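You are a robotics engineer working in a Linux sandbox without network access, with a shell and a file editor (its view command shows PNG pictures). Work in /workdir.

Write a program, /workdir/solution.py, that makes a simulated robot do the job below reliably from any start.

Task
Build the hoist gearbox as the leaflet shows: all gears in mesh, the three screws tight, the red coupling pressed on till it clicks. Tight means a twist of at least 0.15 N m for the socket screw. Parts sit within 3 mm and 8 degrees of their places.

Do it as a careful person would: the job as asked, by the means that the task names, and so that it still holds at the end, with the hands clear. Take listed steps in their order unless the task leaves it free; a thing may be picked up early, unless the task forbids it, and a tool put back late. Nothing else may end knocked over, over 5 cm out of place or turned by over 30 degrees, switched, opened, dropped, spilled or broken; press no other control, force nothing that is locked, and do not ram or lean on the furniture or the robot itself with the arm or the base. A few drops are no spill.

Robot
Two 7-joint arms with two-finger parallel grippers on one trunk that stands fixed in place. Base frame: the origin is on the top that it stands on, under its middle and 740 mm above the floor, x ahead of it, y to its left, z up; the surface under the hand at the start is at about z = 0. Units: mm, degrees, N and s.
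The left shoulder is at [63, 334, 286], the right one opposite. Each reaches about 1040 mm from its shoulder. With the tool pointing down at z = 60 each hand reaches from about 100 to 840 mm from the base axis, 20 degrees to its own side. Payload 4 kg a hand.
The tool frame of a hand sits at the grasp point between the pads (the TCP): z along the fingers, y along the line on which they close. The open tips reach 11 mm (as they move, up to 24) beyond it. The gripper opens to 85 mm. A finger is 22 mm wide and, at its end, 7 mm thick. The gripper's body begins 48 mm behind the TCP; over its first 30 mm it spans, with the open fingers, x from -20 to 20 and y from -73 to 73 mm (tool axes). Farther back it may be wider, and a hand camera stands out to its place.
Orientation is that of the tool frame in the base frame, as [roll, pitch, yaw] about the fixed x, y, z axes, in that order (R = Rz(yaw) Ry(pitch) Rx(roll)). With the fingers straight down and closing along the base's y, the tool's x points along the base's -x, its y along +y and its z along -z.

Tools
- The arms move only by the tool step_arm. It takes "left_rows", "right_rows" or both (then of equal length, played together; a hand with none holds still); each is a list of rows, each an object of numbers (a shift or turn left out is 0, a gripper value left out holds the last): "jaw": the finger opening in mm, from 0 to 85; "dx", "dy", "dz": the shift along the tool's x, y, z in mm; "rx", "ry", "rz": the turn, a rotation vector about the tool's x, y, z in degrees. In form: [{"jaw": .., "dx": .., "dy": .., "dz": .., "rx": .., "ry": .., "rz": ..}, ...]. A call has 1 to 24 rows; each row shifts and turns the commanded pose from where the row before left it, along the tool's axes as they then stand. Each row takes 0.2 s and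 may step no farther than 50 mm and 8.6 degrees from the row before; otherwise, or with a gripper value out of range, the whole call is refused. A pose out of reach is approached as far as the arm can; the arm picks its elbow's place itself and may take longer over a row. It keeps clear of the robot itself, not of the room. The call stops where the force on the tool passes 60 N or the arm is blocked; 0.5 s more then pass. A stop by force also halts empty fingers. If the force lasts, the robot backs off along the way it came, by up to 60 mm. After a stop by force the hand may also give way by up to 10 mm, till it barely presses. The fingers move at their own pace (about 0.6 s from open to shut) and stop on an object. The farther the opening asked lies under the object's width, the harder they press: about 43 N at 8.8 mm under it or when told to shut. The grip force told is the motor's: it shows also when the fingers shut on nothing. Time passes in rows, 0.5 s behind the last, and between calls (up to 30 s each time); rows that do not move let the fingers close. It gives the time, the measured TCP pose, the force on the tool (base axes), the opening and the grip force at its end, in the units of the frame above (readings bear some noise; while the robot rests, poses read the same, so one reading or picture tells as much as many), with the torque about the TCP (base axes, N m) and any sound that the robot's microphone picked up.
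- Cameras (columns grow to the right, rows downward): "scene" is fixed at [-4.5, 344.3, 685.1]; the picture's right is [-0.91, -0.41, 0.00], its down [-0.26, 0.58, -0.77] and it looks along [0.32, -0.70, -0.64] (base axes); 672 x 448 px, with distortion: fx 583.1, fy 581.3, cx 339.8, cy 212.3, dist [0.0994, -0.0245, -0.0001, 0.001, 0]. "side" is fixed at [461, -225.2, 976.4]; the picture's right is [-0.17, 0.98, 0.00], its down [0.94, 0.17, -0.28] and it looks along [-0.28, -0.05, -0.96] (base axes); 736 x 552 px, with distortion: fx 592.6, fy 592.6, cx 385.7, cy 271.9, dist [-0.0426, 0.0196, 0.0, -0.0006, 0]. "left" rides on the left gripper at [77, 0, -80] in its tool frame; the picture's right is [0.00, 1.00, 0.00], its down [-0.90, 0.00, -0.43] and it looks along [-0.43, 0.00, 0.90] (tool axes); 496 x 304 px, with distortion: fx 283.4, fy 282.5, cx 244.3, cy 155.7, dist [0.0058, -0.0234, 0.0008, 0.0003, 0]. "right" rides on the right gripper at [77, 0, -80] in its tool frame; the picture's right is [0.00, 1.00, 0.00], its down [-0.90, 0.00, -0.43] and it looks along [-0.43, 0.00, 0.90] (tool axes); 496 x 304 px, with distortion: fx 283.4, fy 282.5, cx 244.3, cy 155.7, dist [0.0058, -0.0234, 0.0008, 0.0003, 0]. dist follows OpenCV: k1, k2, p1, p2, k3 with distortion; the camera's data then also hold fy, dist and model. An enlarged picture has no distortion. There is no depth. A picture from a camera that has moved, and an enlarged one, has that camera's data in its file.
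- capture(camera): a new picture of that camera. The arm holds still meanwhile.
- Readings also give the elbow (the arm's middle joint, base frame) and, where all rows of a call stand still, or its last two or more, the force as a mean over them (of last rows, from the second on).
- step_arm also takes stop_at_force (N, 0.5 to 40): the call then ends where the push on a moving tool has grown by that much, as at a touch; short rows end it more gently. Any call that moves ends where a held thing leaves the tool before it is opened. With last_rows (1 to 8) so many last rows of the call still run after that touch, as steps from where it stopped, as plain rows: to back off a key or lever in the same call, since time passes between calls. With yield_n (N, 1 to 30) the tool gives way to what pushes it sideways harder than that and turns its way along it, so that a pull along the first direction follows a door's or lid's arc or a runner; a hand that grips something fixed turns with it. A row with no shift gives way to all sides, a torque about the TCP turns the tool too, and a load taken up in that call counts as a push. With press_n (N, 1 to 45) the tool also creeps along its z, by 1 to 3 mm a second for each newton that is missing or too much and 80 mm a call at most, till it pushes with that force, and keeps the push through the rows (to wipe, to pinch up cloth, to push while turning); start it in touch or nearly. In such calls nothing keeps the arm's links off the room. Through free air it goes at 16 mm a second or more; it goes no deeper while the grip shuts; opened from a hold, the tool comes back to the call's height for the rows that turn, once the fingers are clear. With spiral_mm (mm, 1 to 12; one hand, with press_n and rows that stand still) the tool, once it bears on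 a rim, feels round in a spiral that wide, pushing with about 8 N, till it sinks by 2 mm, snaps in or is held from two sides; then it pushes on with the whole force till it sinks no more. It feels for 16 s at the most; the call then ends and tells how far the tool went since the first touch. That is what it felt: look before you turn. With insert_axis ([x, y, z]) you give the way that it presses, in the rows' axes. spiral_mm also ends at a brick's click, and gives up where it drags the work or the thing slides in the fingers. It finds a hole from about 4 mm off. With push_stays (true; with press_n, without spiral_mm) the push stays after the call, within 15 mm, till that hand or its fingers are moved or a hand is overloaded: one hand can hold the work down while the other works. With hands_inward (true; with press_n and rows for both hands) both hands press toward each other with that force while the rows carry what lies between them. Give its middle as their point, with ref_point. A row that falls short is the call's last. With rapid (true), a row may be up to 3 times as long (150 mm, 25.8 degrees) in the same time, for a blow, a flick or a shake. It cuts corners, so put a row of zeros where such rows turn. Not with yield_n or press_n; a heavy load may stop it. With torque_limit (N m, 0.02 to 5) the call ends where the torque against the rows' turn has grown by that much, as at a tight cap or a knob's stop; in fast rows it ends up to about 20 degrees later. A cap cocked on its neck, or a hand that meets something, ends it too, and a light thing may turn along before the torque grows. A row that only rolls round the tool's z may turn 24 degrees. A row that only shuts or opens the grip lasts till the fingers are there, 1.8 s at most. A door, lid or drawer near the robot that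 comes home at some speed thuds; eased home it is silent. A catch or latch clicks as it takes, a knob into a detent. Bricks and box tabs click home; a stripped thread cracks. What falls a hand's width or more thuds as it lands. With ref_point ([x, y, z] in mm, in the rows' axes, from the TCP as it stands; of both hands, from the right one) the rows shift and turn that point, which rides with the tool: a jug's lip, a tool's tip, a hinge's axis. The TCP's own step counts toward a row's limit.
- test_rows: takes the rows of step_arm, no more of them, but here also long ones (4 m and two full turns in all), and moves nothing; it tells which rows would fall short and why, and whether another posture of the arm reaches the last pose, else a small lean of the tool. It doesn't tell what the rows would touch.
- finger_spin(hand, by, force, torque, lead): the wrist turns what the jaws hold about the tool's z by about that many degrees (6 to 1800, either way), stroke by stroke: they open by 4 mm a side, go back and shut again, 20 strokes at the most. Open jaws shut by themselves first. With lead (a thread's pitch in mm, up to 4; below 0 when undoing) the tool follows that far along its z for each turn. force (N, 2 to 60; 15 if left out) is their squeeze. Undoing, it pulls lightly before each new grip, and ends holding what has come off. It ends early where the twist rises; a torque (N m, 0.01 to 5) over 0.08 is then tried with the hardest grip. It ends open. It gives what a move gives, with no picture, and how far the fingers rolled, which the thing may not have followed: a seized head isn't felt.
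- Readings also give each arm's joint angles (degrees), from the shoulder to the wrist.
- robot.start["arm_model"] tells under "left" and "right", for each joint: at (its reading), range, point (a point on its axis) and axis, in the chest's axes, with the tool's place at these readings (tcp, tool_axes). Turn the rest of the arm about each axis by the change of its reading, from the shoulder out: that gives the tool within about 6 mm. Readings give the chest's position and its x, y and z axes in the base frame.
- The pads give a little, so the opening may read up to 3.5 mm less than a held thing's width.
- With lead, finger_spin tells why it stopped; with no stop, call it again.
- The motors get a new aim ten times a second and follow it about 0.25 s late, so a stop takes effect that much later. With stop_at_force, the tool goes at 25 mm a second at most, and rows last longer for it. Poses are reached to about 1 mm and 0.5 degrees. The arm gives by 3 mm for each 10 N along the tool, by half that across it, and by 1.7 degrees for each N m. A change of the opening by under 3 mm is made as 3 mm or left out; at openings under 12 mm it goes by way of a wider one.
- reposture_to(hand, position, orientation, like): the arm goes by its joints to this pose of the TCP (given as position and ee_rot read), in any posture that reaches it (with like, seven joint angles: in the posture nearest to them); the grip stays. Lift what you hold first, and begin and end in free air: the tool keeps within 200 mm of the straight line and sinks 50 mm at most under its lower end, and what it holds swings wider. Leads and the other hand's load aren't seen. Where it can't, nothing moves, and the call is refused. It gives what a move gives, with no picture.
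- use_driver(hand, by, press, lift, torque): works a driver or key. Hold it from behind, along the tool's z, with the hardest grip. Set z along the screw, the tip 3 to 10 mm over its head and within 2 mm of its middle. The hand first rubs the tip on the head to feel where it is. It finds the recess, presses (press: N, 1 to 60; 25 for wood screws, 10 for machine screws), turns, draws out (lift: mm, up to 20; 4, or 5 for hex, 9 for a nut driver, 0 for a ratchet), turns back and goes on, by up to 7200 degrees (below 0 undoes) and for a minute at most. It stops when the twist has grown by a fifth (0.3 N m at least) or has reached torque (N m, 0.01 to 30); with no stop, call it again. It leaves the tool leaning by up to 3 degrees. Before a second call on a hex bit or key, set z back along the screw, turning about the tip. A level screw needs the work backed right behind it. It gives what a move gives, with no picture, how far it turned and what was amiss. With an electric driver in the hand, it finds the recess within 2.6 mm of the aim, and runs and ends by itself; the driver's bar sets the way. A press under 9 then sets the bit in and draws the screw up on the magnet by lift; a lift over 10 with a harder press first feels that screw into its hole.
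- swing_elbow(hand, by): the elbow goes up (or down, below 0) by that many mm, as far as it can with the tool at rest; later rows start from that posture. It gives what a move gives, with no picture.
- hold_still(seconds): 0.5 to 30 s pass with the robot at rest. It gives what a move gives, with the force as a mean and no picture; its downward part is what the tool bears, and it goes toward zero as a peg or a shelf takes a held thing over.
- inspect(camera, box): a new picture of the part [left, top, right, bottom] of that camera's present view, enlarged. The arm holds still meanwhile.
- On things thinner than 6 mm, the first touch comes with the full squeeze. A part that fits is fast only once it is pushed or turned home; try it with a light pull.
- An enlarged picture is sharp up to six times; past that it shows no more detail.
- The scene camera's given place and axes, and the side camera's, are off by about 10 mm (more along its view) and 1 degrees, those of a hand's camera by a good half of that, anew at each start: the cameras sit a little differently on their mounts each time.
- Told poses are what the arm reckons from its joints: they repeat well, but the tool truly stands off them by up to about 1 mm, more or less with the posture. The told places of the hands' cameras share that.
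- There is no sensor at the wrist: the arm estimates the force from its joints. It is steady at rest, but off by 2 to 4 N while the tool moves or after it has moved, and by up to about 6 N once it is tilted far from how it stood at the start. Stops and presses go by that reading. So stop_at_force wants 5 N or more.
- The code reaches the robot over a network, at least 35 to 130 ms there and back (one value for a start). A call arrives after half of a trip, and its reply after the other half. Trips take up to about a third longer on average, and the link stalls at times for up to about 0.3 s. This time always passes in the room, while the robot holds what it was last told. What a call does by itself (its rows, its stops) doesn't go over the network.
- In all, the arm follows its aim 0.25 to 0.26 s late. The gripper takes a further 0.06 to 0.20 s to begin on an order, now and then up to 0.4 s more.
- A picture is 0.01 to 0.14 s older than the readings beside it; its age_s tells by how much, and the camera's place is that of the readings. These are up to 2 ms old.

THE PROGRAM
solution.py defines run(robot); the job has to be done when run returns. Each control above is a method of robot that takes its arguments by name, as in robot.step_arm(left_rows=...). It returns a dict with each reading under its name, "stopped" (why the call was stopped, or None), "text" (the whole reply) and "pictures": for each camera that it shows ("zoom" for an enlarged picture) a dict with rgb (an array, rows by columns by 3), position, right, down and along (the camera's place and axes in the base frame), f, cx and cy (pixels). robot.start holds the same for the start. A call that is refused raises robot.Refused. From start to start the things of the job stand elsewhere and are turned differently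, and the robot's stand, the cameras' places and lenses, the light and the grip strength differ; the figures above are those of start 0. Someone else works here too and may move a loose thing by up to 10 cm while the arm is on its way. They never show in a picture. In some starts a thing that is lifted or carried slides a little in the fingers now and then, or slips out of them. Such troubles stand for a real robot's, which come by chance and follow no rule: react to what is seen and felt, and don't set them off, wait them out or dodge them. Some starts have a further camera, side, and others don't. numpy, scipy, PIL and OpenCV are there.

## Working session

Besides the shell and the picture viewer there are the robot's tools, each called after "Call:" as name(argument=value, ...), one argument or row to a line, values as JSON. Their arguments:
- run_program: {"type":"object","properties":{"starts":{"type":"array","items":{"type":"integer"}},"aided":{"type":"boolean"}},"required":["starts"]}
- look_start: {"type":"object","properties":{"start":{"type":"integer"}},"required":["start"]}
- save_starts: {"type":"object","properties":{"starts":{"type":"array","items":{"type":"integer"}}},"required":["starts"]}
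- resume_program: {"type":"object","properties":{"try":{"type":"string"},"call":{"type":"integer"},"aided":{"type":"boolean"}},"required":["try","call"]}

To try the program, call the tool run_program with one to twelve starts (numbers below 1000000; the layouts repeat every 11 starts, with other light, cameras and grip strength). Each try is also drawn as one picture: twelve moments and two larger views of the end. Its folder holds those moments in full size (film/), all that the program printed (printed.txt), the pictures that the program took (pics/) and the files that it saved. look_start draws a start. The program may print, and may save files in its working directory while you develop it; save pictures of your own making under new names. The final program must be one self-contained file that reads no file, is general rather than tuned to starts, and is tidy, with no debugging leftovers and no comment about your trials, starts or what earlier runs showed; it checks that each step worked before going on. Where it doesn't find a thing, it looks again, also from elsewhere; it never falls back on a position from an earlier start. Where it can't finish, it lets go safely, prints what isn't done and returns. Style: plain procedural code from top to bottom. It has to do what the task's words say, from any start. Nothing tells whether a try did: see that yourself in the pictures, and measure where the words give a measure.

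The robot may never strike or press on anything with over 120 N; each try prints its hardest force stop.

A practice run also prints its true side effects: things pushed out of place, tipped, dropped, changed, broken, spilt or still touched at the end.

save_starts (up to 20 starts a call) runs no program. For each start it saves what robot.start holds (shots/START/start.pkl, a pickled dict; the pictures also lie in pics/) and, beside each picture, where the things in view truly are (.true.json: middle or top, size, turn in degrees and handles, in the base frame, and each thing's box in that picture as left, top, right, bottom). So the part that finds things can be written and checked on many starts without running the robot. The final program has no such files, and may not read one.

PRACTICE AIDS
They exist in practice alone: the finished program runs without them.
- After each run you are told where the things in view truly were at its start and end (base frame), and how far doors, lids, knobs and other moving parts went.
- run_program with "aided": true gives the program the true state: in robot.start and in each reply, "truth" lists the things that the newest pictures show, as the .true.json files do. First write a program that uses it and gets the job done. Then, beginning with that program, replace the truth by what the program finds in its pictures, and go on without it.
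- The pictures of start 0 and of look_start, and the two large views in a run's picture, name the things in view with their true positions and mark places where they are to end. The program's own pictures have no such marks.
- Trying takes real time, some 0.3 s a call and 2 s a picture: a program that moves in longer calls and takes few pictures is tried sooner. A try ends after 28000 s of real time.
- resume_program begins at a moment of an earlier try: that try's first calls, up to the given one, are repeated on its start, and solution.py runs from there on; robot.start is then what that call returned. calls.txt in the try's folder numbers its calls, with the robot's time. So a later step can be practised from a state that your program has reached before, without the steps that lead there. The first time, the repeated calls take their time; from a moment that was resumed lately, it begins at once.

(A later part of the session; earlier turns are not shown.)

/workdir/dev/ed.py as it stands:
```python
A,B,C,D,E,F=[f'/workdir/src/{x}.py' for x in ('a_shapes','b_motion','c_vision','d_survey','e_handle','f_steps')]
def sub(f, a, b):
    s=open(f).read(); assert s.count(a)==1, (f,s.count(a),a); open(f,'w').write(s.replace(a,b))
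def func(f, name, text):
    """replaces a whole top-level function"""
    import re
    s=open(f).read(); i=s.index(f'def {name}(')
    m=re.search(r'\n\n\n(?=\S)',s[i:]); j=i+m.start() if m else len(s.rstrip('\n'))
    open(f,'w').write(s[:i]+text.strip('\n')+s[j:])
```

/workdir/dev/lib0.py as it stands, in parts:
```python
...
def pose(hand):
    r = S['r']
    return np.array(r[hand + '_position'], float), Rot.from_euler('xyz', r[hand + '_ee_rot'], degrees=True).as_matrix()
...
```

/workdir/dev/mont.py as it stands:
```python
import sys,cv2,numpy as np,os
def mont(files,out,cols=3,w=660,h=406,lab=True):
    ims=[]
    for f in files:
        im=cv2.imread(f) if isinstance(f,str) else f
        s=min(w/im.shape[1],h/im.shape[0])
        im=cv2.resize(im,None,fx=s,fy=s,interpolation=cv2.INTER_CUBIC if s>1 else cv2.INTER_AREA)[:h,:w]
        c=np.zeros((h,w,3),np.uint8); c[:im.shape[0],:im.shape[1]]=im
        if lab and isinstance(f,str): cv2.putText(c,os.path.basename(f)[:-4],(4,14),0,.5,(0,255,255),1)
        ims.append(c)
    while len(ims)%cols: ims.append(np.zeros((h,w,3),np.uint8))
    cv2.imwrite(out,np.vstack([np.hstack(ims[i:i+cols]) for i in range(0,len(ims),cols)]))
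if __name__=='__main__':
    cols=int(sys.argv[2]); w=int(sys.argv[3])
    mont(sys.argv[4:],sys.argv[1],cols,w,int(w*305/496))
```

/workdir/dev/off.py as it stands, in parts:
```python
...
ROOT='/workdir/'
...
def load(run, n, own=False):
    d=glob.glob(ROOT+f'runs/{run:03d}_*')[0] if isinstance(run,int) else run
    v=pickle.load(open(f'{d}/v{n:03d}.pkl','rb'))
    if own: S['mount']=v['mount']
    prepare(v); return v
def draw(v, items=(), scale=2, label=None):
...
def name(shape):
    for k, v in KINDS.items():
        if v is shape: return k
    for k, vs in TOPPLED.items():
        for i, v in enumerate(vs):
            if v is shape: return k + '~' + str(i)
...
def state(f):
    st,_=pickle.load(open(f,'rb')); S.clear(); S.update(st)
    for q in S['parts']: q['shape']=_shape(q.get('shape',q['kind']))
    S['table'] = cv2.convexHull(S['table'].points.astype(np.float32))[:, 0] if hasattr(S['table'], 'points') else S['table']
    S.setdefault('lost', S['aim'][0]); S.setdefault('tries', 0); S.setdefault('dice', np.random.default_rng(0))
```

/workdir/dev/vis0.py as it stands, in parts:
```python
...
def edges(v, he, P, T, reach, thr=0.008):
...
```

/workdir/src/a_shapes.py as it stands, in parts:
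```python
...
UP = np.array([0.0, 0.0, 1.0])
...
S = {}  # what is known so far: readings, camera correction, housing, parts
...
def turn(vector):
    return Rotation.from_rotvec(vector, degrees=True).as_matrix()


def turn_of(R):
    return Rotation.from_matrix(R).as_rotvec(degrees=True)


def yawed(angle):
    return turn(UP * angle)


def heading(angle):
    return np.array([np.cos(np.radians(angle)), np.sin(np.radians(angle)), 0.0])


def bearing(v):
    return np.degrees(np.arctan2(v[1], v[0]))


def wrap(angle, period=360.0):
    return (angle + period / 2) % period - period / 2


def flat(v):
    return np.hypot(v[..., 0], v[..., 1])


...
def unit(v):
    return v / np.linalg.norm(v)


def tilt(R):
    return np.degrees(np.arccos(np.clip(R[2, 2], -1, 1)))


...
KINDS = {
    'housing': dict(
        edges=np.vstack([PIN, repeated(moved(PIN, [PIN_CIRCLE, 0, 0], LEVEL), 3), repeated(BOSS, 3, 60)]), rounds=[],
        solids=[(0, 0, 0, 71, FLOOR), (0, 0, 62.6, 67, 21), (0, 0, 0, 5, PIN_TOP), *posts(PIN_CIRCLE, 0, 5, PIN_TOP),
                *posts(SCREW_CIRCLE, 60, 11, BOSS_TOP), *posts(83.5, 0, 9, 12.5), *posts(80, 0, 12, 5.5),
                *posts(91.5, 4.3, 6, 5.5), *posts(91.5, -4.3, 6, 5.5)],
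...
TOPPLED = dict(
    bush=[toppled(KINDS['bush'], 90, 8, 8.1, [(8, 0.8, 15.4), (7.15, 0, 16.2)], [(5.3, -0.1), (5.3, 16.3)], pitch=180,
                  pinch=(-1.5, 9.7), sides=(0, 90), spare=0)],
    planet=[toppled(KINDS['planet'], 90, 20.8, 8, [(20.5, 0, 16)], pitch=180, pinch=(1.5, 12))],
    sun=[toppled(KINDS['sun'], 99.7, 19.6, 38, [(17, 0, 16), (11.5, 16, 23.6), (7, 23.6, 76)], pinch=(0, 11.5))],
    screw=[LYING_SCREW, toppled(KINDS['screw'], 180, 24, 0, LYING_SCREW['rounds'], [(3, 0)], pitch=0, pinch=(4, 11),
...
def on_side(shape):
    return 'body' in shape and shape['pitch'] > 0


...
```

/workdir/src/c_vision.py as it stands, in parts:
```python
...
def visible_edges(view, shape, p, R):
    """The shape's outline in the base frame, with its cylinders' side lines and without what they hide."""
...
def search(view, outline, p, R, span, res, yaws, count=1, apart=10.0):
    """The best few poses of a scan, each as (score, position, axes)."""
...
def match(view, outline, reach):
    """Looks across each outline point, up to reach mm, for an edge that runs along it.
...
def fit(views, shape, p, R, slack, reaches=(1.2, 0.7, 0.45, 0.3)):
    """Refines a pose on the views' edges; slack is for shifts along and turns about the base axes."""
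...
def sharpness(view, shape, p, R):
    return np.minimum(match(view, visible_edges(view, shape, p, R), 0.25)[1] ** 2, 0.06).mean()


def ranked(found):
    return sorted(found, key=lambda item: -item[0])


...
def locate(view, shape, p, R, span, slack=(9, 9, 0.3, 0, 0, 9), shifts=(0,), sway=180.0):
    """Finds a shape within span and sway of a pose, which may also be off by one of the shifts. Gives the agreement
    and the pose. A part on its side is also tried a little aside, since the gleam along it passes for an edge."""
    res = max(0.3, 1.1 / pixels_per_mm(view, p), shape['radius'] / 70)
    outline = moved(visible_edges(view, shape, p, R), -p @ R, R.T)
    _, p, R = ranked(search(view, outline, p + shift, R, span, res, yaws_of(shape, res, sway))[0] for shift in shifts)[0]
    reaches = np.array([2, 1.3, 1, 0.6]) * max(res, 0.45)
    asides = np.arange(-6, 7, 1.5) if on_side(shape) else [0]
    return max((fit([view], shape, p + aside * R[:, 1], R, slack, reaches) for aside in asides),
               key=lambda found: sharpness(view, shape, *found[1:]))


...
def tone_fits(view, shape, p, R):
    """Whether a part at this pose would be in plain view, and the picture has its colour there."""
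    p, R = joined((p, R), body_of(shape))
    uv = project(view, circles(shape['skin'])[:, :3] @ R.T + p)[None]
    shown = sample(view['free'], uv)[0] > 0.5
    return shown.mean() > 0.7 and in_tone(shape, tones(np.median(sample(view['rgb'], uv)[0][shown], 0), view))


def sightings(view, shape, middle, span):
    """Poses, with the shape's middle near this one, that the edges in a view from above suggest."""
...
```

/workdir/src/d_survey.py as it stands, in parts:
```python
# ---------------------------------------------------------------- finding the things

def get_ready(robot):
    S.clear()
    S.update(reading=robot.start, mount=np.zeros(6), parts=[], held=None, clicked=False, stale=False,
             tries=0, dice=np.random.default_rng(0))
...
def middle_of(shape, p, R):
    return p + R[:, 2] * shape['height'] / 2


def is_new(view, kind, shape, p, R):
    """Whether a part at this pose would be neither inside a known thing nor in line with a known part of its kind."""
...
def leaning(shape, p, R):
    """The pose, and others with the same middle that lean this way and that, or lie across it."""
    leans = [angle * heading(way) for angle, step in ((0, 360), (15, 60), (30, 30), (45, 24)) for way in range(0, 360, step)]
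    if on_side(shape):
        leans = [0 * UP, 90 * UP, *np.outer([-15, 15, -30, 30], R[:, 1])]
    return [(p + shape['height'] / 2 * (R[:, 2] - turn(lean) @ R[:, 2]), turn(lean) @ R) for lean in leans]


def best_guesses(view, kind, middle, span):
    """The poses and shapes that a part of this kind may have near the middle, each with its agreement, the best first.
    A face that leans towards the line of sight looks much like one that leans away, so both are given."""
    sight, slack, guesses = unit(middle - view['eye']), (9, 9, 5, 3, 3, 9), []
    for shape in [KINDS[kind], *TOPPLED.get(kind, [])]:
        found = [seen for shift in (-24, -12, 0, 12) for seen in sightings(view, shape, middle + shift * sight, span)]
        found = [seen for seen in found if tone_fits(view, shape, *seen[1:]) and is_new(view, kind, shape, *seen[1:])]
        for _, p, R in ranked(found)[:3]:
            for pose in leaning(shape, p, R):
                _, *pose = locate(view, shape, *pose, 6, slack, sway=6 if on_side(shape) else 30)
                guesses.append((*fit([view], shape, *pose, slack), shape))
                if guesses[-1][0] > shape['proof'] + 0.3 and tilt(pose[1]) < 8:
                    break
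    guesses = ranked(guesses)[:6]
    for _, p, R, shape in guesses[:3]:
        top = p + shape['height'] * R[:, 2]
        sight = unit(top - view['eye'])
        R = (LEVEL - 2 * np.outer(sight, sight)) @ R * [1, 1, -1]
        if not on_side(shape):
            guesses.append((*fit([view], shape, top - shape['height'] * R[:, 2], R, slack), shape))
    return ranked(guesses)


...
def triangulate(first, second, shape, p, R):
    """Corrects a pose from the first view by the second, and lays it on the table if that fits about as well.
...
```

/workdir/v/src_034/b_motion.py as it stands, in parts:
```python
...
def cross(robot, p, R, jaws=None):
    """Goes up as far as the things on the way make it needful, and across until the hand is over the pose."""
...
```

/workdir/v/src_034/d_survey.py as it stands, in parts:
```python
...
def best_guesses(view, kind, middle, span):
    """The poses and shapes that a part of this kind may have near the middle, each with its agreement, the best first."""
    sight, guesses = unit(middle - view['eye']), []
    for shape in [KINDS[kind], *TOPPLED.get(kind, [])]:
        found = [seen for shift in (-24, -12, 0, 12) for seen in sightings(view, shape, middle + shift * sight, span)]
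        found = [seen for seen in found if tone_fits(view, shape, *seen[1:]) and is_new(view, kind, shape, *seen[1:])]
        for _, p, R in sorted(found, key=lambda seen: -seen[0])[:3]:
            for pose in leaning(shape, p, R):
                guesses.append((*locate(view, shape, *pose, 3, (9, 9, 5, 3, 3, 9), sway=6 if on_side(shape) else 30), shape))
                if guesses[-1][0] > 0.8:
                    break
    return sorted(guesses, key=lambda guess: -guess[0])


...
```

```bash
cd /workdir; grep -E "identify|measured|RETRY|grip sun|examine sun|CHECKP" runs/038_start4/log.txt | cut -c1-150 | head -70
```

```text
[344 t569] examine sun 2 0.22 [ 345.27 -193.6    -0.  ] 3.68 True
[358 t603] examine sun 9 0.22 [176.73 -65.86   0.01] -29.14 False
[374 t630] identify sun 17 [254.94 -90.11  28.  ] [('sun~0', 0.58, 32), ('sun~0', 0.47, 15), ('sun~0', 0.46, 30), ('sun~0', 0.46, 33)]
[376 t662] identify sun 18 [302.09 -38.34  19.51] [('sun~0', 0.44, 14), ('sun~0', 0.44, 31), ('sun~0', 0.4, 30), ('sun~0', 0.38, 37)]
[378 t675] measured sun~0 19 0.35 [304.01 -38.06   4.74] -63.00 10.55
[380 t679] identify sun 20 [ 290.33 -103.87   57.23] [('sun~0', 0.46, 16), ('sun~0', 0.46, 3), ('sun~0', 0.46, 3), ('sun~0', 0.45, 2)]
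[382 t703] measured sun~0 21 0.40 [ 296.68 -111.26   30.5 ] 19.47 1.62
[384 t708] identify sun 22 [ 244.7  -103.09   51.81] [('sun~0', 0.43, 28), ('sun~0', 0.41, 15), ('sun~0', 0.41, 28), ('sun~0', 0.4, 15)]
[386 t734] measured sun~0 23 0.37 [ 275.39 -117.     14.81] 22.67 21.16
[388 t738] identify sun 24 [ 142.66 -583.57   10.  ] [('sun~0', 0.4, 28), ('sun~0', 0.39, 27), ('sun~0', 0.39, 16), ('sun~0', 0.39, 12)]
[390 t755] measured sun~0 25 -0.75 [ 139.79 -584.94  -17.36] 173.95 7.60
[397 t766] examine sun 29 0.26 [ 469.47 -259.72    0.  ] -3.34 True
[409 t788] identify sun 35 [254.94 -90.11  28.  ] [('sun~0', 0.55, 1), ('sun~0', 0.54, 33), ('sun~0', 0.53, 32), ('sun~0', 0.51, 16)]
[411 t822] identify sun 36 [ 324.14 -575.61   10.  ] [('sun~0', 0.38, 11), ('sun~0', 0.33, 30), ('sun~0', 0.31, 13), ('sun~0', 0.31, 15)]
[413 t843] measured sun~0 37 0.20 [ 316.88 -585.58   10.23] -3.42 24.79
[415 t847] identify sun 38 [ 187.19 -584.75   10.  ] [('sun~0', 0.4, 6), ('sun~0', 0.36, 14), ('sun~0', 0.36, 12), ('sun~0', 0.35, 27)]
[417 t860] measured sun~0 39 -0.48 [ 179.03 -584.83  -15.62] 173.90 15.15
[417 t860] RETRY a sun was not found
[436 t890] examine sun 47 0.23 [177.17 -65.89   0.01] 10.01 False
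[441 t894] examine sun 51 0.19 [ 350.28 -194.67   -0.02] 0.67 True
[450 t910] identify sun 56 [254.94 -90.11  28.  ] [('sun~0', 0.6, 15), ('sun~0', 0.54, 1), ('sun~0', 0.52, 29), ('sun~0', 0.49, 29)]
[452 t941] identify sun 57 [ 296.25 -112.26   42.43] [('sun~0', 0.52, 0), ('sun~0', 0.51, 0), ('sun~0', 0.49, 32), ('sun~0', 0.47, 29)]
[454 t967] measured sun~0 58 0.34 [ 295.65 -109.43   30.74] 12.10 1.62
[456 t973] identify sun 59 [267.61 -22.14  21.72] [('sun~0', 0.46, 30), ('sun~0', 0.42, 13), ('sun~0', 0.42, 0), ('sun~0', 0.4, 11)]
[458 t984] measured sun~0 60 0.38 [268.48 -14.11   0.03] -177.29 0.00
[461 t992] identify sun 61 [ 143.76 -583.76   10.  ] [('sun~0', 0.39, 11), ('sun~0', 0.39, 0), ('sun~0', 0.38, 14), ('sun', 0.37, 1)]
[463 t1017] measured sun~0 62 0.17 [ 137.12 -590.26    6.35] 165.33 27.34
[483 t1051] identify sun 71 [254.94 -90.11  28.  ] [('sun~0', 0.51, 33), ('sun~0', 0.51, 32), ('sun~0', 0.5, 16), ('sun~0', 0.47, 32)]
[485 t1083] identify sun 72 [238.29 -19.46  25.09] [('sun~0', 0.45, 28), ('sun', 0.45, 16), ('sun', 0.45, 15), ('sun~0', 0.44, 16)]
[487 t1105] measured sun~0 73 0.36 [229.01 -19.71  16.59] 0.29 21.46
[489 t1111] identify sun 74 [ 205.5  -586.26   10.  ] [('sun~0', 0.46, 12), ('sun~0', 0.45, 29), ('sun~0', 0.43, 0), ('sun~0', 0.43, 13)]
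[491 t1131] measured sun~0 75 0.23 [ 193.52 -585.6    12.77] 171.99 14.99
[491 t1131] RETRY a sun was not found
[511 t1175] examine sun 83 0.18 [177.57 -65.74  -0.01] -2.50 False
[519 t1188] examine sun 87 0.27 [ 350.3  -194.47    0.  ] -0.37 True
[529 t1204] identify sun 92 [254.94 -90.11  28.  ] [('sun~0', 0.64, 35), ('sun~0', 0.52, 17), ('sun~0', 0.49, 34), ('sun', 0.48, 46)]
[531 t1235] identify sun 93 [273.79 -22.95  47.01] [('sun~0', 0.47, 29), ('sun~0', 0.45, 15), ('sun~0', 0.41, 19), ('sun~0', 0.39, 12)]
[533 t1259] measured sun~0 94 0.34 [281.62 -15.47  55.43] 177.83 15.44
[538 t1276] identify sun 95 [303.84 -38.74  23.07] [('sun~0', 0.49, 18), ('sun~0', 0.46, 32), ('sun~0', 0.45, 35), ('sun~0', 0.43, 13)]
[540 t1294] measured sun~0 96 0.31 [309.43 -33.38  43.57] -72.60 34.46
[545 t1309] identify sun 97 [ 247.9  -110.61   44.45] [('sun~0', 0.46, 26), ('sun~0', 0.46, 16), ('sun~0', 0.43, 9), ('sun~0', 0.41, 4)]
[547 t1336] measured sun~0 98 0.38 [ 276.93 -113.91   22.26] 19.25 9.61
[551 t1351] identify sun 99 [ 138.57 -583.     10.  ] [('sun~0', 0.34, 2), ('sun~0', 0.34, 5), ('sun~0', 0.33, 28), ('sun~0', 0.33, 3)]
[561 t1375] examine sun 104 0.24 [184.18 -69.01   0.01] -19.61 True
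[575 t1410] identify sun 109 [254.94 -90.11  28.  ] [('sun~0', 0.64, 32), ('sun~0', 0.62, 16), ('sun~0', 0.55, 3), ('sun~0', 0.5, 13)]
[580 t1450] identify sun 110 [ 216.36 -582.95   10.  ] [('sun~0', 0.41, 8), ('sun~0', 0.4, 7), ('sun~0', 0.34, 1), ('sun~0', 0.34, 2)]
[582 t1464] measured sun~0 111 -0.53 [ 223.46 -585.97  -12.45] 177.65 0.58
[582 t1464] RETRY a sun was not found
[607 t1512] examine sun 119 0.17 [177.23 -66.27  -0.02] -23.29 False
[615 t1524] examine sun 123 0.22 [ 350.47 -195.05   -0.01] 1.97 True
[624 t1539] identify sun 128 [254.94 -90.11  28.  ] [('sun~0', 0.59, 15), ('sun~0', 0.54, 1), ('sun~0', 0.53, 29), ('sun~0', 0.51, 14)]
[626 t1570] identify sun 129 [ 292.86 -107.45   50.26] [('sun~0', 0.51, 15), ('sun~0', 0.49, 26), ('sun~0', 0.46, 18), ('sun~0', 0.46, 1)]
[628 t1596] measured sun~0 130 0.46 [ 301.23 -107.36   21.79] 19.02 19.09
[630 t1602] identify sun 131 [ 138.61 -582.97   10.  ] [('sun~0', 0.27, 30), ('sun~0', 0.27, 14), ('sun~0', 0.26, 14), ('sun~0', 0.26, 1)]
[640 t1637] examine sun 135 0.21 [ 350.11 -196.1    -0.02] 11.68 True
[643 t1640] examine sun 137 0.16 [176.83 -65.99   0.01] -27.66 False
[658 t1675] identify sun 142 [254.94 -90.11  28.  ] [('sun~0', 0.64, 17), ('sun~0', 0.59, 26), ('sun~0', 0.52, 3), ('sun~0', 0.5, 30)]
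[660 t1707] identify sun 143 [258.63 -17.01  38.19] [('sun~0', 0.48, 27), ('sun~0', 0.47, 34), ('sun~0', 0.44, 17), ('sun~0', 0.42, 3)]
[662 t1736] measured sun~0 144 0.31 [258.28 -11.56  49.35] -160.07 33.60
[662 t1736] RETRY a sun was not found
[667 t1742] examine sun 146 0.18 [ 346.64 -192.97    0.03] -17.08 False
[680 t1766] examine sun 154 0.18 [177.09 -65.9   -0.01] -22.48 True
[684 t1770] examine sun 157 0.19 [ 349.91 -195.75    0.01] 1.08 True
[694 t1785] identify sun 162 [254.94 -90.11  28.  ] [('sun~0', 0.49, 33), ('sun~0', 0.48, 12), ('sun~0', 0.47, 3), ('sun~0', 0.46, 17)]
[696 t1817] identify sun 163 [ 290.2  -109.08   36.  ] [('sun~0', 0.64, 12), ('sun~0', 0.48, 25), ('sun~0', 0.45, 28), ('sun~0', 0.44, 5)]
[698 t1844] measured sun~0 164 0.61 [ 300.83 -110.39   27.8 ] 20.62 17.60
[700 t1851] examine sun~0 165 0.62 [ 301.61 -110.48   27.98] 20.72 True
[703 t1858] grip sun~0 lean 3.64 twist -22.52 off [-1.29  0.25  0.38] [-1.11  0.02  0.06] 14.00
[714 t1881] examine sun~0 166 0.70 [ 248.67 -356.7    -0.21] -73.66 False
[717 t1886] grip sun~0 lean 54.85 twist 119.53 off [-0.35 -0.35  0.01] [-0.36 -0.19 -0.17] 14.00
```

```bash
cd /workdir/dev; cat > y10.py <<'EOF'
from off import *
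state(ROOT+'runs/037_start4/state_drop561.9.pkl')
S['parts']=[q for q in S['parts'] if q['kind']!='sun']
sh=TOPPLED['sun'][0]; d=ROOT+'runs/038_start4'
v=load(d,163); v2=load(d,164)
best=max((fit([v,v2],sh,np.array([301,-110.4,27.9]),yawed(20.6)@turn([0,s*17.6,0]),(9,9,9,5,5,9)) for s in (-1,1)),key=lambda r:r[0]); P,Q=best[1:]
print(best[0],P,turn_of(yawed(-20.6)@Q)); pickle.dump((P,Q),open('/tmp/sunpose.pkl','wb'))
ims=[]
for n,mid,span in ((20,[290.33,-103.87,57.23],22),(57,[296.25,-112.26,42.43],22),(129,[292.86,-107.45,50.26],22),(17,[254.94,-90.11,28],85),(71,[254.94,-90.11,28],85)):
    v=load(d,n); mid=np.array(mid); t=fit([v],sh,P,Q,(2,2,1,1,1,1))
    print(n,'true',round(t[0],2),round(sharpness(v,sh,*t[1:]),4),'tone',tone_fits(v,sh,*t[1:]),'new',is_new(v,'sun',sh,*t[1:]))
    sight=unit(mid-v['eye'])
    found=ranked(seen for shift in (-24,-12,0,12) for seen in sightings(v,sh,mid+shift*sight,span))
    for s,p,R in found[:7]:
        print('   ',round(float(s),2),(middle_of(sh,p,R)-middle_of(sh,P,Q))@Q,round(wrap(bearing(R[:,0])-20.6)),tone_fits(v,sh,p,R),is_new(v,'sun',sh,p,R))
    ims.append(draw(v,[(sh,*t[1:]),(sh,*found[0][1:])],1,n))
cv2.imwrite(ROOT+'v/m.png',np.hstack([cv2.resize(i,(620,380)) for i in ims[:3]]))
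EOF
python3 y10.py
```

```text
0.6313725490196078 [ 300.89 -110.13   27.83] [ -0.96 -17.74  -0.22]
20 true 0.61 0.0304 tone True new True
    0.46 [ 0.88  7.58 -0.95] -9 True True
    0.43 [6.84 7.85 9.51] -6 True True
    0.37 [11.98  8.48 20.43] -9 True True
    0.36 [13.87  7.35 33.54] -1 True True
    0.32 [-20.15   8.29  11.8 ] -3 True True
    0.28 [-13.93   9.49  21.99] -3 True True
    0.27 [-9.82  6.36 33.98] -1 True True
57 true 0.62 0.0315 tone True new True
    0.48 [-2.02  8.14 -3.95] -8 True True
    0.46 [ -7.48   6.78 -14.64] -8 True False
    0.45 [ 3.68 10.43  6.41] -8 True True
    0.44 [ 8.25 12.15 17.41] -3 True True
    0.39 [ 14.92   2.01 -23.57] 177 True False
    0.36 [ 20.62   4.3  -13.21] 174 True False
    0.36 [26.33  6.59 -2.86] 174 True True
129 true 0.68 0.0344 tone True new True
    0.45 [-4.17  5.87 -6.3 ] 3 True False
    0.43 [ 8.41 14.88 26.52] -2 True True
    0.42 [ 0.08 10.22  4.29] -5 True True
    0.4 [ 5.   13.31 15.03] -5 True True
    0.36 [ 20.69   5.29 -12.19] 175 True True
    0.34 [24.    9.97 -1.45] -177 True True
    0.33 [-15.13  12.96  32.71] 3 True True
17 true 0.61 0.03 tone True new True
    0.43 [-14.97   0.15 -26.19] -3 True False
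    0.43 [ 20.19  63.86 -50.48] -77 False False
    0.43 [-3.56  7.33 -5.67] -8 True False
    0.43 [  8.09   0.14 -37.97] 177 True False
    0.42 [1.3  9.69 5.14] -8 True True
    0.42 [-14.97   5.57 -13.2 ] -8 True False
    0.41 [ -7.97 101.91 -39.88] 167 True False
71 true 0.59 0.0295 tone True new True
    0.43 [ 1.51 11.4  10.11] -8 True True
    0.43 [-12.36   6.46  -9.74] -8 True False
    0.42 [-8.09  8.4   1.31] -8 True True
    0.41 [-16.9    3.58 -20.51] -8 True False
    0.4 [-20.33 103.61 -10.69] -21 True True
    0.4 [ 12.78   2.99 -18.83] 180 True False
    0.39 [ -4.44  94.92 -28.33] 154 True False
```

View /workdir/v/m.png

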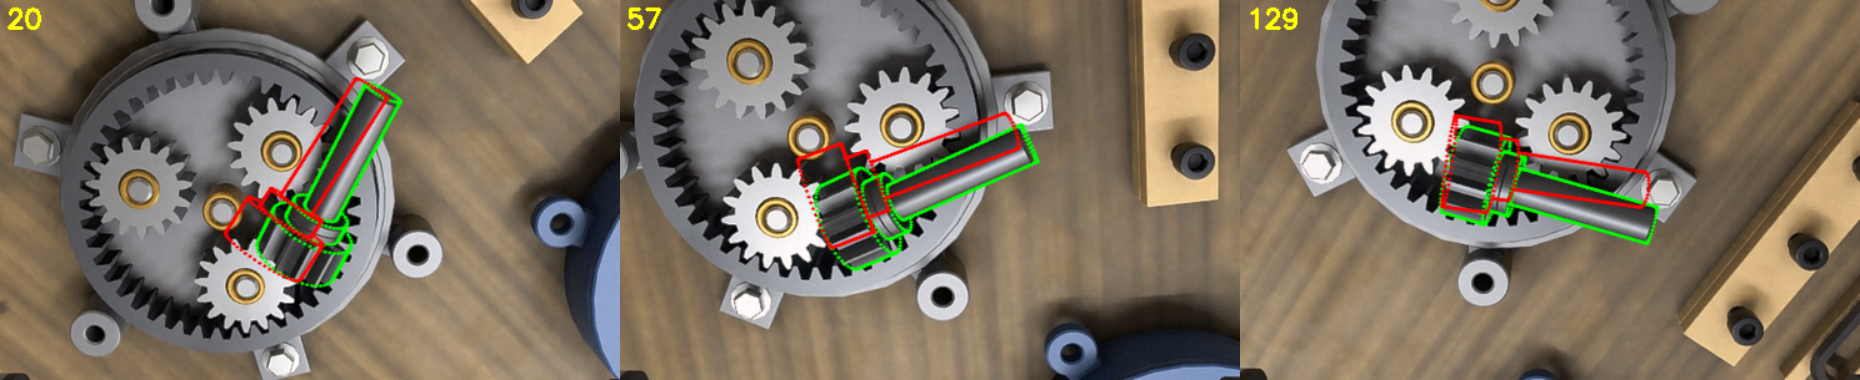

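```bash
cd /workdir/dev; cat y1.py y5.py; cat > y11.py <<'EOF'
from off import *
state(ROOT+'runs/037_start4/state_drop561.9.pkl')
S['parts']=[q for q in S['parts'] if q['kind']!='sun']
sh=TOPPLED['sun'][0]; d=ROOT+'runs/038_start4'; P,Q=pickle.load(open('/tmp/sunpose.pkl','rb'))
_g=gradients
for hp,gain in ((0,1),(1.2,1),(1.2,2),(2,1),(0,0.3),(0,0.15),(2,0.5)):
  def gradients(im,blur):
    if blur==0.6: im=gain*(im-cv2.GaussianBlur(im,(0,0),hp) if hp else im)
    return _g(im,blur)
  out=[]
  for n,mid,span in ((20,[290.33,-103.87,57.23],22),(57,[296.25,-112.26,42.43],22),(129,[292.86,-107.45,50.26],22),(17,[254.94,-90.11,28],85),(71,[254.94,-90.11,28],85),(35,[254.94,-90.11,28],85)):
    v=load(d,n); mid=np.array(mid)
    sight=unit(mid-v['eye'])
    found=ranked(seen for shift in (-24,-12,0,12) for seen in sightings(v,sh,mid+shift*sight,span))
    found=[f for f in found if is_new(v,'sun',sh,*f[1:])]
    out.append([(round(float(np.linalg.norm(np.cross(middle_of(sh,p,R)-middle_of(sh,P,Q),unit(P-v['eye']))))),round(wrap(bearing(R[:,0])-20.6))) for s,p,R in found[:3]])
  print(hp,gain,out)
EOF
python3 y11.py
```

```text
from off import *
state(ROOT+'runs/029_start27/state_found.pkl')
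S['parts']=[q for q in S['parts'] if q['shape'] is KINDS[q['kind']]]
cases=[('coupling',26,[199.87,57.37,10],22),('sun',32,[305.5,72,10],22),('screw',34,[278.8,-486.1,10],22),('screw',36,[282.85,-294.2,10],22),('bush',38,[260.8,-467.1,10],22),('bush',40,[209.3,-201,10],22),('bush',42,[393.1,-14.1,10],22),('bush',44,[255,-90,28],85)]
if len(sys.argv)>1: cases=[c for c in cases if c[0] in sys.argv[1:]]
ims=[]
for kind,n,m,span in cases:
    t=time.time()
    a,b=load(29,n),load(29,n+1)
    g=best_guesses(a,kind,np.array(m,float),span)
    t1=time.time()-t
    if not g: print(kind,n,'none'); continue
    r=sorted((triangulate(a,b,x[3],*x[1:3]) for x in g),key=lambda s:-s[0])
    print(kind,n,round(t1,1),round(time.time()-t-t1,1),[(name(x[3]),round(float(x[0]),2),round(tilt(x[2]))) for x in g[:4]])
    for s,p,R,sh in r[:3]: print('     ',name(sh),round(s,2),p,round(bearing(R[:,0])),round(tilt(R),1),tone_fits(a,sh,p,R),tone_fits(b,sh,p,R))
    s,p,R,sh=r[0]
    for v in (a,b):
        im=draw(v,[(sh,p,R)],3); c=(project(v,middle_of(sh,p,R))*3).astype(int); h=int(3*pixels_per_mm(v,p)*sh['radius']*1.5)
        ims.append(cv2.getRectSubPix(im,(2*h,2*h),tuple(map(float,c))))
mont(ims,ROOT+'v/m.png',4,400,400)
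from off import *
ims=[]
for d in sorted(glob.glob(ROOT+'runs/03[0-4]_*')):
    for l in open(d+'/log.txt'):
        m=re.search(r'examine (\w+~0) (\d+) ([\d.]+) \[([^]]*)\] (\S+)',l)
        if m:
            sh=_shape(m.group(1)) if 0 else TOPPLED[m.group(1)[:-2]][0]; v=load(d,int(m.group(2)),True); p0=np.array(m.group(4).split(),float); R0=yawed(float(m.group(5)))
            out=[locate(v,sh,p0+R0@np.array(o),R0,6,sway=12) for o in ((0,0,0),(1,2.2,0),(-1.5,-2.7,0))]
            print(d[-11:],m.group(1),m.group(2),m.group(3),*[f'{s:.2f} {((p-p0)@R0)[:2]}' for s,p,R in out])
            s,p,R=out[0]; im=draw(v,[(sh,p,R)],3); c=(project(v,middle_of(sh,p,R))*3); h=int(3*pixels_per_mm(v,p)*sh['radius']*1.3)
            im=cv2.getRectSubPix(im,(2*h,2*h),tuple(map(float,c))); g=(im[...,1]>240)&(im[...,2]<60); im[cv2.dilate(g.astype(np.uint8),np.ones((max(2,h//60),)*2))>0]=(0,255,0); ims.append(im)
mont(ims,ROOT+'v/m.png',7,228,228)
Still running in the background as job /tmp/bash_jobs.1000/f0852e4309ad (pid 9807).
```

```bash
sleep 20; cat /tmp/bash_jobs.1000/f0852e4309ad/stdout | tail -8; cat /tmp/bash_jobs.1000/f0852e4309ad/rc; ps aux | grep y11 | head -3
```

```text
mont(ims,ROOT+'v/m.png',7,228,228)
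0 1 [[(8, -9), (7, -6), (6, -9)], [(9, -8), (9, -8), (8, -3)], [(8, -2), (9, -5), (9, -5)], [(9, -8), (74, -79), (71, -79)], [(8, -8), (12, -8), (105, -21)], [(9, -8), (73, -79), (71, -79)]]
1.2 1 [[(8, -9), (7, -6), (6, -9)], [(9, -8), (9, -8), (8, -3)], [(8, -2), (9, -5), (9, -5)], [(9, -8), (74, -79), (71, -79)], [(8, -8), (12, -8), (105, -21)], [(9, -8), (73, -79), (71, -79)]]
1.2 2 [[(8, -9), (7, -6), (6, -9)], [(9, -8), (9, -8), (8, -3)], [(8, -2), (9, -5), (9, -5)], [(9, -8), (74, -79), (71, -79)], [(8, -8), (12, -8), (105, -21)], [(9, -8), (73, -79), (71, -79)]]
2 1 [[(8, -9), (7, -6), (6, -9)], [(9, -8), (9, -8), (8, -3)], [(8, -2), (9, -5), (9, -5)], [(9, -8), (74, -79), (71, -79)], [(8, -8), (12, -8), (105, -21)], [(9, -8), (73, -79), (71, -79)]]
0 0.3 [[(8, -9), (7, -6), (6, -9)], [(9, -8), (9, -8), (8, -3)], [(8, -2), (9, -5), (9, -5)], [(9, -8), (74, -79), (71, -79)], [(8, -8), (12, -8), (105, -21)], [(9, -8), (73, -79), (71, -79)]]
0 0.15 [[(8, -9), (7, -6), (6, -9)], [(9, -8), (9, -8), (8, -3)], [(8, -2), (9, -5), (9, -5)], [(9, -8), (74, -79), (71, -79)], [(8, -8), (12, -8), (105, -21)], [(9, -8), (73, -79), (71, -79)]]
2 0.5 [[(8, -9), (7, -6), (6, -9)], [(9, -8), (9, -8), (8, -3)], [(8, -2), (9, -5), (9, -5)], [(9, -8), (74, -79), (71, -79)], [(8, -8), (12, -8), (105, -21)], [(9, -8), (73, -79), (71, -79)]]
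0
agent     9951  0.0  0.0   4320  2668 ?        S    17:25   0:00 grep y11
```

```bash
cd /workdir/dev; python3 - <<'EOF'
s=open('y11.py').read()
s=s.replace("  out=[]\n","  out=[]; import off; off.gradients=gradients\n").replace("((0,1),(1.2,1),(1.2,2),(2,1),(0,0.3),(0,0.15),(2,0.5))","((1.2,1),(2,1),(0,0.3),(2,0.5))").replace(",(35,[254.94,-90.11,28],85)","").replace(",(71,[254.94,-90.11,28],85)","")
open('y11.py','w').write(s)
EOF
time timeout 500 python3 y11.py
```

```text
1.2 1 [[(8, -3), (7, -3), (9, -1)], [(6, -8), (5, -6), (7, -11)], [(7, -2), (7, -2), (19, 0)], [(10, -6), (7, -6), (25, 177)]]
2 1 [[(8, -3), (7, -3), (9, -1)], [(6, -8), (5, -6), (19, 177)], [(7, -2), (5, 5), (10, -5)], [(10, -8), (8, -3), (17, 174)]]
0 0.3 [[(8, -9), (7, -6), (15, -1)], [(9, -8), (9, -8), (8, -3)], [(7, -2), (9, -5), (10, -2)], [(7, -6), (24, 174), (27, -6)]]
2 0.5 [[(8, -3), (13, -1), (7, -3)], [(6, -8), (7, -3), (5, -6)], [(7, -2), (6, -2), (5, -180)], [(10, -8), (8, -3), (17, 174)]]
real	3m7.880s
user	3m3.492s
sys	0m0.377s
```

```bash
cd /workdir/dev; cat > y12.py <<'EOF'
from off import *
state(ROOT+'runs/037_start4/state_drop561.9.pkl')
S['parts']=[q for q in S['parts'] if q['kind']!='sun']
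sh=TOPPLED['sun'][0]; d=ROOT+'runs/038_start4'; P,Q=pickle.load(open('/tmp/sunpose.pkl','rb'))
rng=np.random.default_rng(0); slack=(9, 9, 5, 3, 3, 9)
for n,mid,span in ((20,[290.33,-103.87,57.23],22),(57,[296.25,-112.26,42.43],22),(129,[292.86,-107.45,50.26],22)):
    v=load(d,n); mid=np.array(mid); t=time.time()
    sight=unit(mid-v['eye'])
    found=ranked(seen for shift in (-24,-12,0,12) for seen in sightings(v,sh,mid+shift*sight,span))
    found=[f for f in found if is_new(v,'sun',sh,*f[1:])][:3]; t1=time.time()
    def err(p,R): return round(float(np.linalg.norm(np.cross(middle_of(sh,p,R)-middle_of(sh,P,Q),unit(P-v['eye'])))),1),round(np.linalg.norm(turn_of(R@Q.T)))
    # staged: lateral/yaw grid, then axial/lean grid
    res=[]
    for s,p,R in found:
        c=ranked((sharpness(v,sh,*f[1:]),*f[1:]) for f in (fit([v],sh,p+a*R[:,1],yawed(y)@R,slack,(1.5,0.9,0.5)) for a in range(-12,13,2) for y in (-9,-4.5,0,4.5,9)))
        for _,p,R in c[:2]:
            c2=ranked((sharpness(v,sh,*f[1:]),*f) for f in (fit([v],sh,q+a*Rq[:,0],Rq,slack,(1.5,0.9,0.5,0.3)) for q,Rq in leaning(sh,p,R) for a in (-4,-2,0,2,4)))
            res.append((round(c2[0][0],4),round(c2[0][1],2),err(*c2[0][2:])))
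    print(n,round(t1-t,1),round(time.time()-t1,1),ranked(res))
EOF
time timeout 500 python3 y12.py | sed 's/np.float[0-9]*//g'
```

```text
20 6.0 3.7 [((0.0317), (0.64), (0.7, 2)), ((0.0315), (0.62), (0.8, 8)), ((0.0291), (0.57), (1.1, 6)), ((0.0269), (0.53), (2.1, 34)), ((0.0268), (0.53), (2.1, 33)), ((0.0223), (0.41), (5.9, 30))]
57 6.0 3.6 [((0.0301), (0.62), (0.7, 15)), ((0.0301), (0.61), (0.6, 18)), ((0.0295), (0.58), (0.2, 15)), ((0.0286), (0.53), (0.4, 21)), ((0.0262), (0.5), (3.2, 18)), ((0.0225), (0.43), (5.4, 17))]
129 6.0 3.4 [((0.0354), (0.7), (0.1, 8)), ((0.0326), (0.63), (0.8, 15)), ((0.0307), (0.63), (0.2, 16)), ((0.0292), (0.57), (1.1, 20)), ((0.0234), (0.46), (5.9, 20)), ((0.0232), (0.45), (3.7, 18))]
real	0m29.223s
user	0m28.644s
sys	0m0.096s
```

```bash
cd /workdir && cp src/d_survey.py /tmp/d_old.py && cat > /tmp/e4.py <<'EOF'
import sys; sys.path.insert(0,'/workdir/dev')
from ed import *
func(D,'leaning','''
def leaning(shape, p, R, lean):
    """The pose with the same middle that leans by this turn."""
    return p + shape['height'] / 2 * (R[:, 2] - turn(lean) @ R[:, 2]), turn(lean) @ R


def fits_standing(view, shape, p, R):
    """Fits of a shape that may lean this way or that near the pose."""
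    for angle, step in ((0, 360), (15, 60), (30, 30), (45, 24)):
        for way in range(0, 360, step):
            _, *pose = locate(view, shape, *leaning(shape, p, R, angle * heading(way)), 6, LOOSE, sway=30)
            share, *pose = fit([view], shape, *pose, LOOSE)
            yield share, *pose
            if share > shape['proof'] + 0.3 and tilt(pose[1]) < 8:
                return


def fits_lying(view, shape, p, R):
    """Fits of a shape on its side near the pose, which is first varied across its axis and then along it."""
    across = ((p + aside * yawed(yaw) @ R[:, 1], yawed(yaw) @ R)
              for aside in range(-12, 13, 2) for yaw in (-9, -4.5, 0, 4.5, 9, 90))
    for _, p, R in sharpest(view, shape, across, LOOSE, (1.5, 0.9, 0.5))[:3]:
        along = (leaning(shape, p + ahead * R[:, 0], R, lean * R[:, 1])
                 for ahead in range(-6, 7, 2) for lean in range(-30, 31, 15))
        yield sharpest(view, shape, along, LOOSE, (1.5, 0.9, 0.5, 0.3))[0]
''')
sub(D,"""    sight, slack, guesses = unit(middle - view['eye']), (9, 9, 5, 3, 3, 9), []
""","""    sight, guesses = unit(middle - view['eye']), []
""")
sub(D,"""            for pose in leaning(shape, p, R):
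                _, *pose = locate(view, shape, *pose, 6, slack, sway=6 if on_side(shape) else 30)
                guesses.append((*fit([view], shape, *pose, slack), shape))
                if guesses[-1][0] > shape['proof'] + 0.3 and tilt(pose[1]) < 8:
                    break
""","""            guesses += [(*seen, shape) for seen in (fits_lying if on_side(shape) else fits_standing)(view, shape, p, R)]
""")
sub(D,"top - shape['height'] * R[:, 2], R, slack), shape))","top - shape['height'] * R[:, 2], R, LOOSE), shape))")
sub(D,"""# ---------------------------------------------------------------- finding the things
""","""# ---------------------------------------------------------------- finding the things

LOOSE = (9, 9, 5, 3, 3, 9)  # the slack in fitting a part that may lie anyhow

""")
func(C,'sharpness','''
def sharpest(view, shape, poses, slack, reaches):
    """The fits from these poses, first those that lie on the strongest edges."""
    def sharpness(found):
        return np.minimum(match(view, visible_edges(view, shape, *found[1:]), 0.25)[1] ** 2, 0.06).mean()

    return sorted((fit([view], shape, p, R, slack, reaches) for p, R in poses), key=sharpness, reverse=True)
''')
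sub(C,"""    return max((fit([view], shape, p + aside * R[:, 1], R, slack, reaches) for aside in asides),
               key=lambda found: sharpness(view, shape, *found[1:]))
""","""    return sharpest(view, shape, [(p + aside * R[:, 1], R) for aside in asides], slack, reaches)[0]
""")
EOF
python3 /tmp/e4.py; cd dev; cat > y13.py <<'EOF'
"""replays identify calls of logs: y13.py part"""
from off import *
cases=[]
for d in sorted(glob.glob(ROOT+'runs/037_*'))+[ROOT+'runs/038_start4',ROOT+'runs/035_start28']+glob.glob(ROOT+'runs/03[01]_*'):
    L=open(d+'/log.txt').read().splitlines()
    for a,b in zip(L,L[1:]):
        m=re.search(r'identify (\w+) (\d+) \[([^]]*)\]',a); m2=re.search(r'measured (\w+~0) (\d+) (\S+) \[([^]]*)\] (\S+) (\S+)',b)
        if m and m2:
            p=np.array(m2.group(4).split(),float)
            if m.group(1)=='sun' and ('037_start4' in d or flat(p-[300,-110,0])>15 and float(m2.group(3))<0.5): continue
            if m.group(1)!='sun' and float(m2.group(3))<0.47: continue
            cases.append((d,m.group(1),int(m.group(2)),np.array(m.group(3).split(),float),float(m2.group(3)),p,float(m2.group(5)),float(m2.group(6))))
for d,kind,n,mid,s0,p0,b0,t0 in cases[int(sys.argv[1])::2]:
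    state(sorted(glob.glob(d+'/state_*.pkl'))[0]); a,b=load(d,n,True),load(d,n+1,True)
    S['parts']=[dict(q,shape=TOPPLED[q['shape'][:-2]][int(q['shape'][-1])] if '~' in q['shape'] else KINDS[q['shape']]) for q in a['parts']]
    span=85 if abs(mid[2]-28)<.01 or abs(mid[2]-50)<.01 else 22
    if span==85: mid=p0+10*UP
    t=time.time(); g=best_guesses(a,kind,mid,22)
    if not g: print(d[-11:],kind,n,'none',s0,p0); continue
    s,p,R,sh=ranked(triangulate(a,b,x[3],*x[1:3]) for x in g)[0]
    print(d[-11:],name(sh),n,f'{time.time()-t:.0f}s was {s0} now {s:.2f}',p0.round(),(p-p0).round(1),round(wrap(bearing(R[:,0])-b0,180)),round(t0),round(tilt(R)),flush=True)
EOF
(timeout 560 python3 y13.py 0 > /tmp/o0.txt 2>&1 & timeout 560 python3 y13.py 1 > /tmp/o1.txt 2>&1; wait); sort /tmp/o0.txt /tmp/o1.txt
```

```text
/037_start0 coupling~0 187 61s was 0.7 now 0.69 [ 249. -247.   -0.] [ 0. -0.  0.] 0 0 0
/037_start0 sun~0 151 15s was 0.63 now 0.52 [ 301. -115.   27.] [-1.8  4.1 -9.3] -2 19 16
/037_start2 bush~0 114 7s was 0.47 now 0.47 [452. -77.   7.] [-0.2  0.1 -0.8] 1 11 10
/037_start2 bush~0 116 6s was 0.49 now 0.35 [452. -76.   0.] [ 2.9 -1.4 13.6] 2 0 9
/037_start2 bush~0 153 6s was 0.5 now 0.34 [452. -76.   0.] [ 2.6 -9.5 19.8] 89 0 11
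/037_start2 bush~0 79 7s was 0.54 now 0.53 [453. -76.   8.] [-0.  -0.3  0.2] 0 10 10
/037_start2 screw~0 260 11s was 0.55 now 0.56 [ 319. -281.   -0.] [0. 0. 0.] 0 0 0
/037_start6 screw~0 176 10s was 0.48 now 0.36 [ 463. -112.    0.] [-2.5  1.4 16.3] -2 0 27
/037_start7 bush~0 104 6s was 0.78 now 0.77 [ 262. -115.   16.] [-0.7 -0.8 -0.3] 1 7 3
/037_start7 bush~0 76 6s was 0.69 now 0.41 [ 251. -143.   16.] [ 0.3 -0.6  3.2] 90 6 15
/037_start7 sun~0 157 14s was 0.61 now 0.65 [ 300. -116.   25.] [1.1 0.6 0.8] 0 18 20
/037_start8 bush 74 5s was 0.62 now 0.67 [ 296. -138.   19.] [-6.6  7.9  2.6] 62 32 53
/037_start8 bush~0 116 6s was 0.67 now 0.66 [ 284. -129.   16.] [ 0.6 -0.2  0.1] 0 5 9
/038_start4 sun~0 129 25s was 0.46 now 0.48 [ 301. -107.   22.] [-1.3 -2.9  3.7] 0 19 15
/038_start4 sun~0 163 26s was 0.61 now 0.60 [ 301. -110.   28.] [-0.3  0.9 -0. ] -1 18 18
/038_start4 sun~0 20 25s was 0.4 now 0.60 [ 297. -111.   30.] [ 4.4  1.7 -2.7] 0 2 18
/038_start4 sun~0 57 27s was 0.34 now 0.64 [ 296. -109.   31.] [ 5.5 -0.1 -3.1] 8 2 18
030_start27 bush~0 38 7s was 0.73 now 0.74 [ 260. -466.   -0.] [-0. -0. -0.] 0 0 0
030_start27 bush~0 40 7s was 0.71 now 0.69 [ 203. -198.   -0.] [-0.  0.  0.] 0 0 0
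030_start27 bush~0 82 7s was 0.78 now 0.78 [ 326. -410.   -0.] [-0. -0.  0.] 0 0 0
030_start27 bush~0 84 7s was 0.73 now 0.73 [ 203. -198.   -0.] [-0. -0. -0.] 0 0 0
030_start27 coupling~0 132 60s was 0.67 now 0.68 [203.  57.   1.] [-0.3 -0.6 -0. ] 0 4 1
030_start27 coupling~0 171 55s was 0.68 now 0.68 [203.  56.   0.] [-0.5  0.6  1.2] 0 0 2
030_start27 coupling~0 197 61s was 0.69 now 0.69 [203.  56.   0.] [-0. -0. -0.] 0 0 0
030_start27 coupling~0 224 56s was 0.66 now 0.68 [202.  56.   1.] [0.4 0.9 0. ] 0 2 3
030_start27 coupling~0 248 58s was 0.67 now 0.68 [203.  56.   1.] [-0.  0.  0.] 0 2 2
030_start27 coupling~0 26 62s was 0.7 now 0.70 [203.  56.   0.] [0. 0. 0.] 0 0 0
030_start27 coupling~0 275 61s was 0.65 now 0.65 [203.  56.   0.] [ 0. -0.  0.] 0 0 0
030_start27 coupling~0 66 60s was 0.67 now 0.67 [203.  57.   0.] [-0.3 -0.6 -0.1] 0 2 1
030_start27 screw~0 139 11s was 0.67 now 0.67 [ 277. -485.   -0.] [0. 0. 0.] 0 0 0
030_start27 screw~0 177 11s was 0.71 now 0.70 [ 276. -486.   -0.] [ 0. -0.  0.] 0 0 0
030_start27 screw~0 203 11s was 0.77 now 0.76 [ 277. -485.   -0.] [0. 0. 0.] 0 0 0
030_start27 screw~0 230 10s was 0.7 now 0.70 [ 277. -485.   -0.] [-0.  0. -0.] 0 0 0
030_start27 screw~0 254 10s was 0.65 now 0.65 [ 277. -486.   -0.] [-0.  0.  0.] 0 0 0
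030_start27 screw~0 281 10s was 0.71 now 0.71 [ 277. -486.   -0.] [-0.  0.  0.] 0 0 0
030_start27 screw~0 307 10s was 0.7 now 0.70 [ 277. -485.   -0.] [ 0.   0.1 -0. ] 0 0 0
030_start27 screw~0 34 10s was 0.73 now 0.74 [ 277. -485.   -0.] [ 0.  0. -0.] 0 0 0
030_start27 screw~0 78 11s was 0.65 now 0.65 [ 277. -486.   -0.] [-0. -0.  0.] 0 0 0
030_start27 sun~0 135 23s was 0.74 now 0.74 [295.  78.  -0.] [ 0.   0.1 -0. ] 0 0 0
030_start27 sun~0 32 24s was 0.75 now 0.74 [295.  78.  -0.] [ 0. -0. -0.] 0 0 0
030_start27 sun~0 76 23s was 0.74 now 0.74 [295.  78.  -0.] [-0.  0. -0.] 0 0 0
035_start28 bush~0 36 6s was 0.66 now 0.66 [ 282. -106.   15.] [0.7 0.8 0.3] 0 3 5
037_start10 bush~0 152 4s was 0.67 now 0.68 [233. -81.  16.] [ 0.3 -0.1 -0.1] 0 3 5
```

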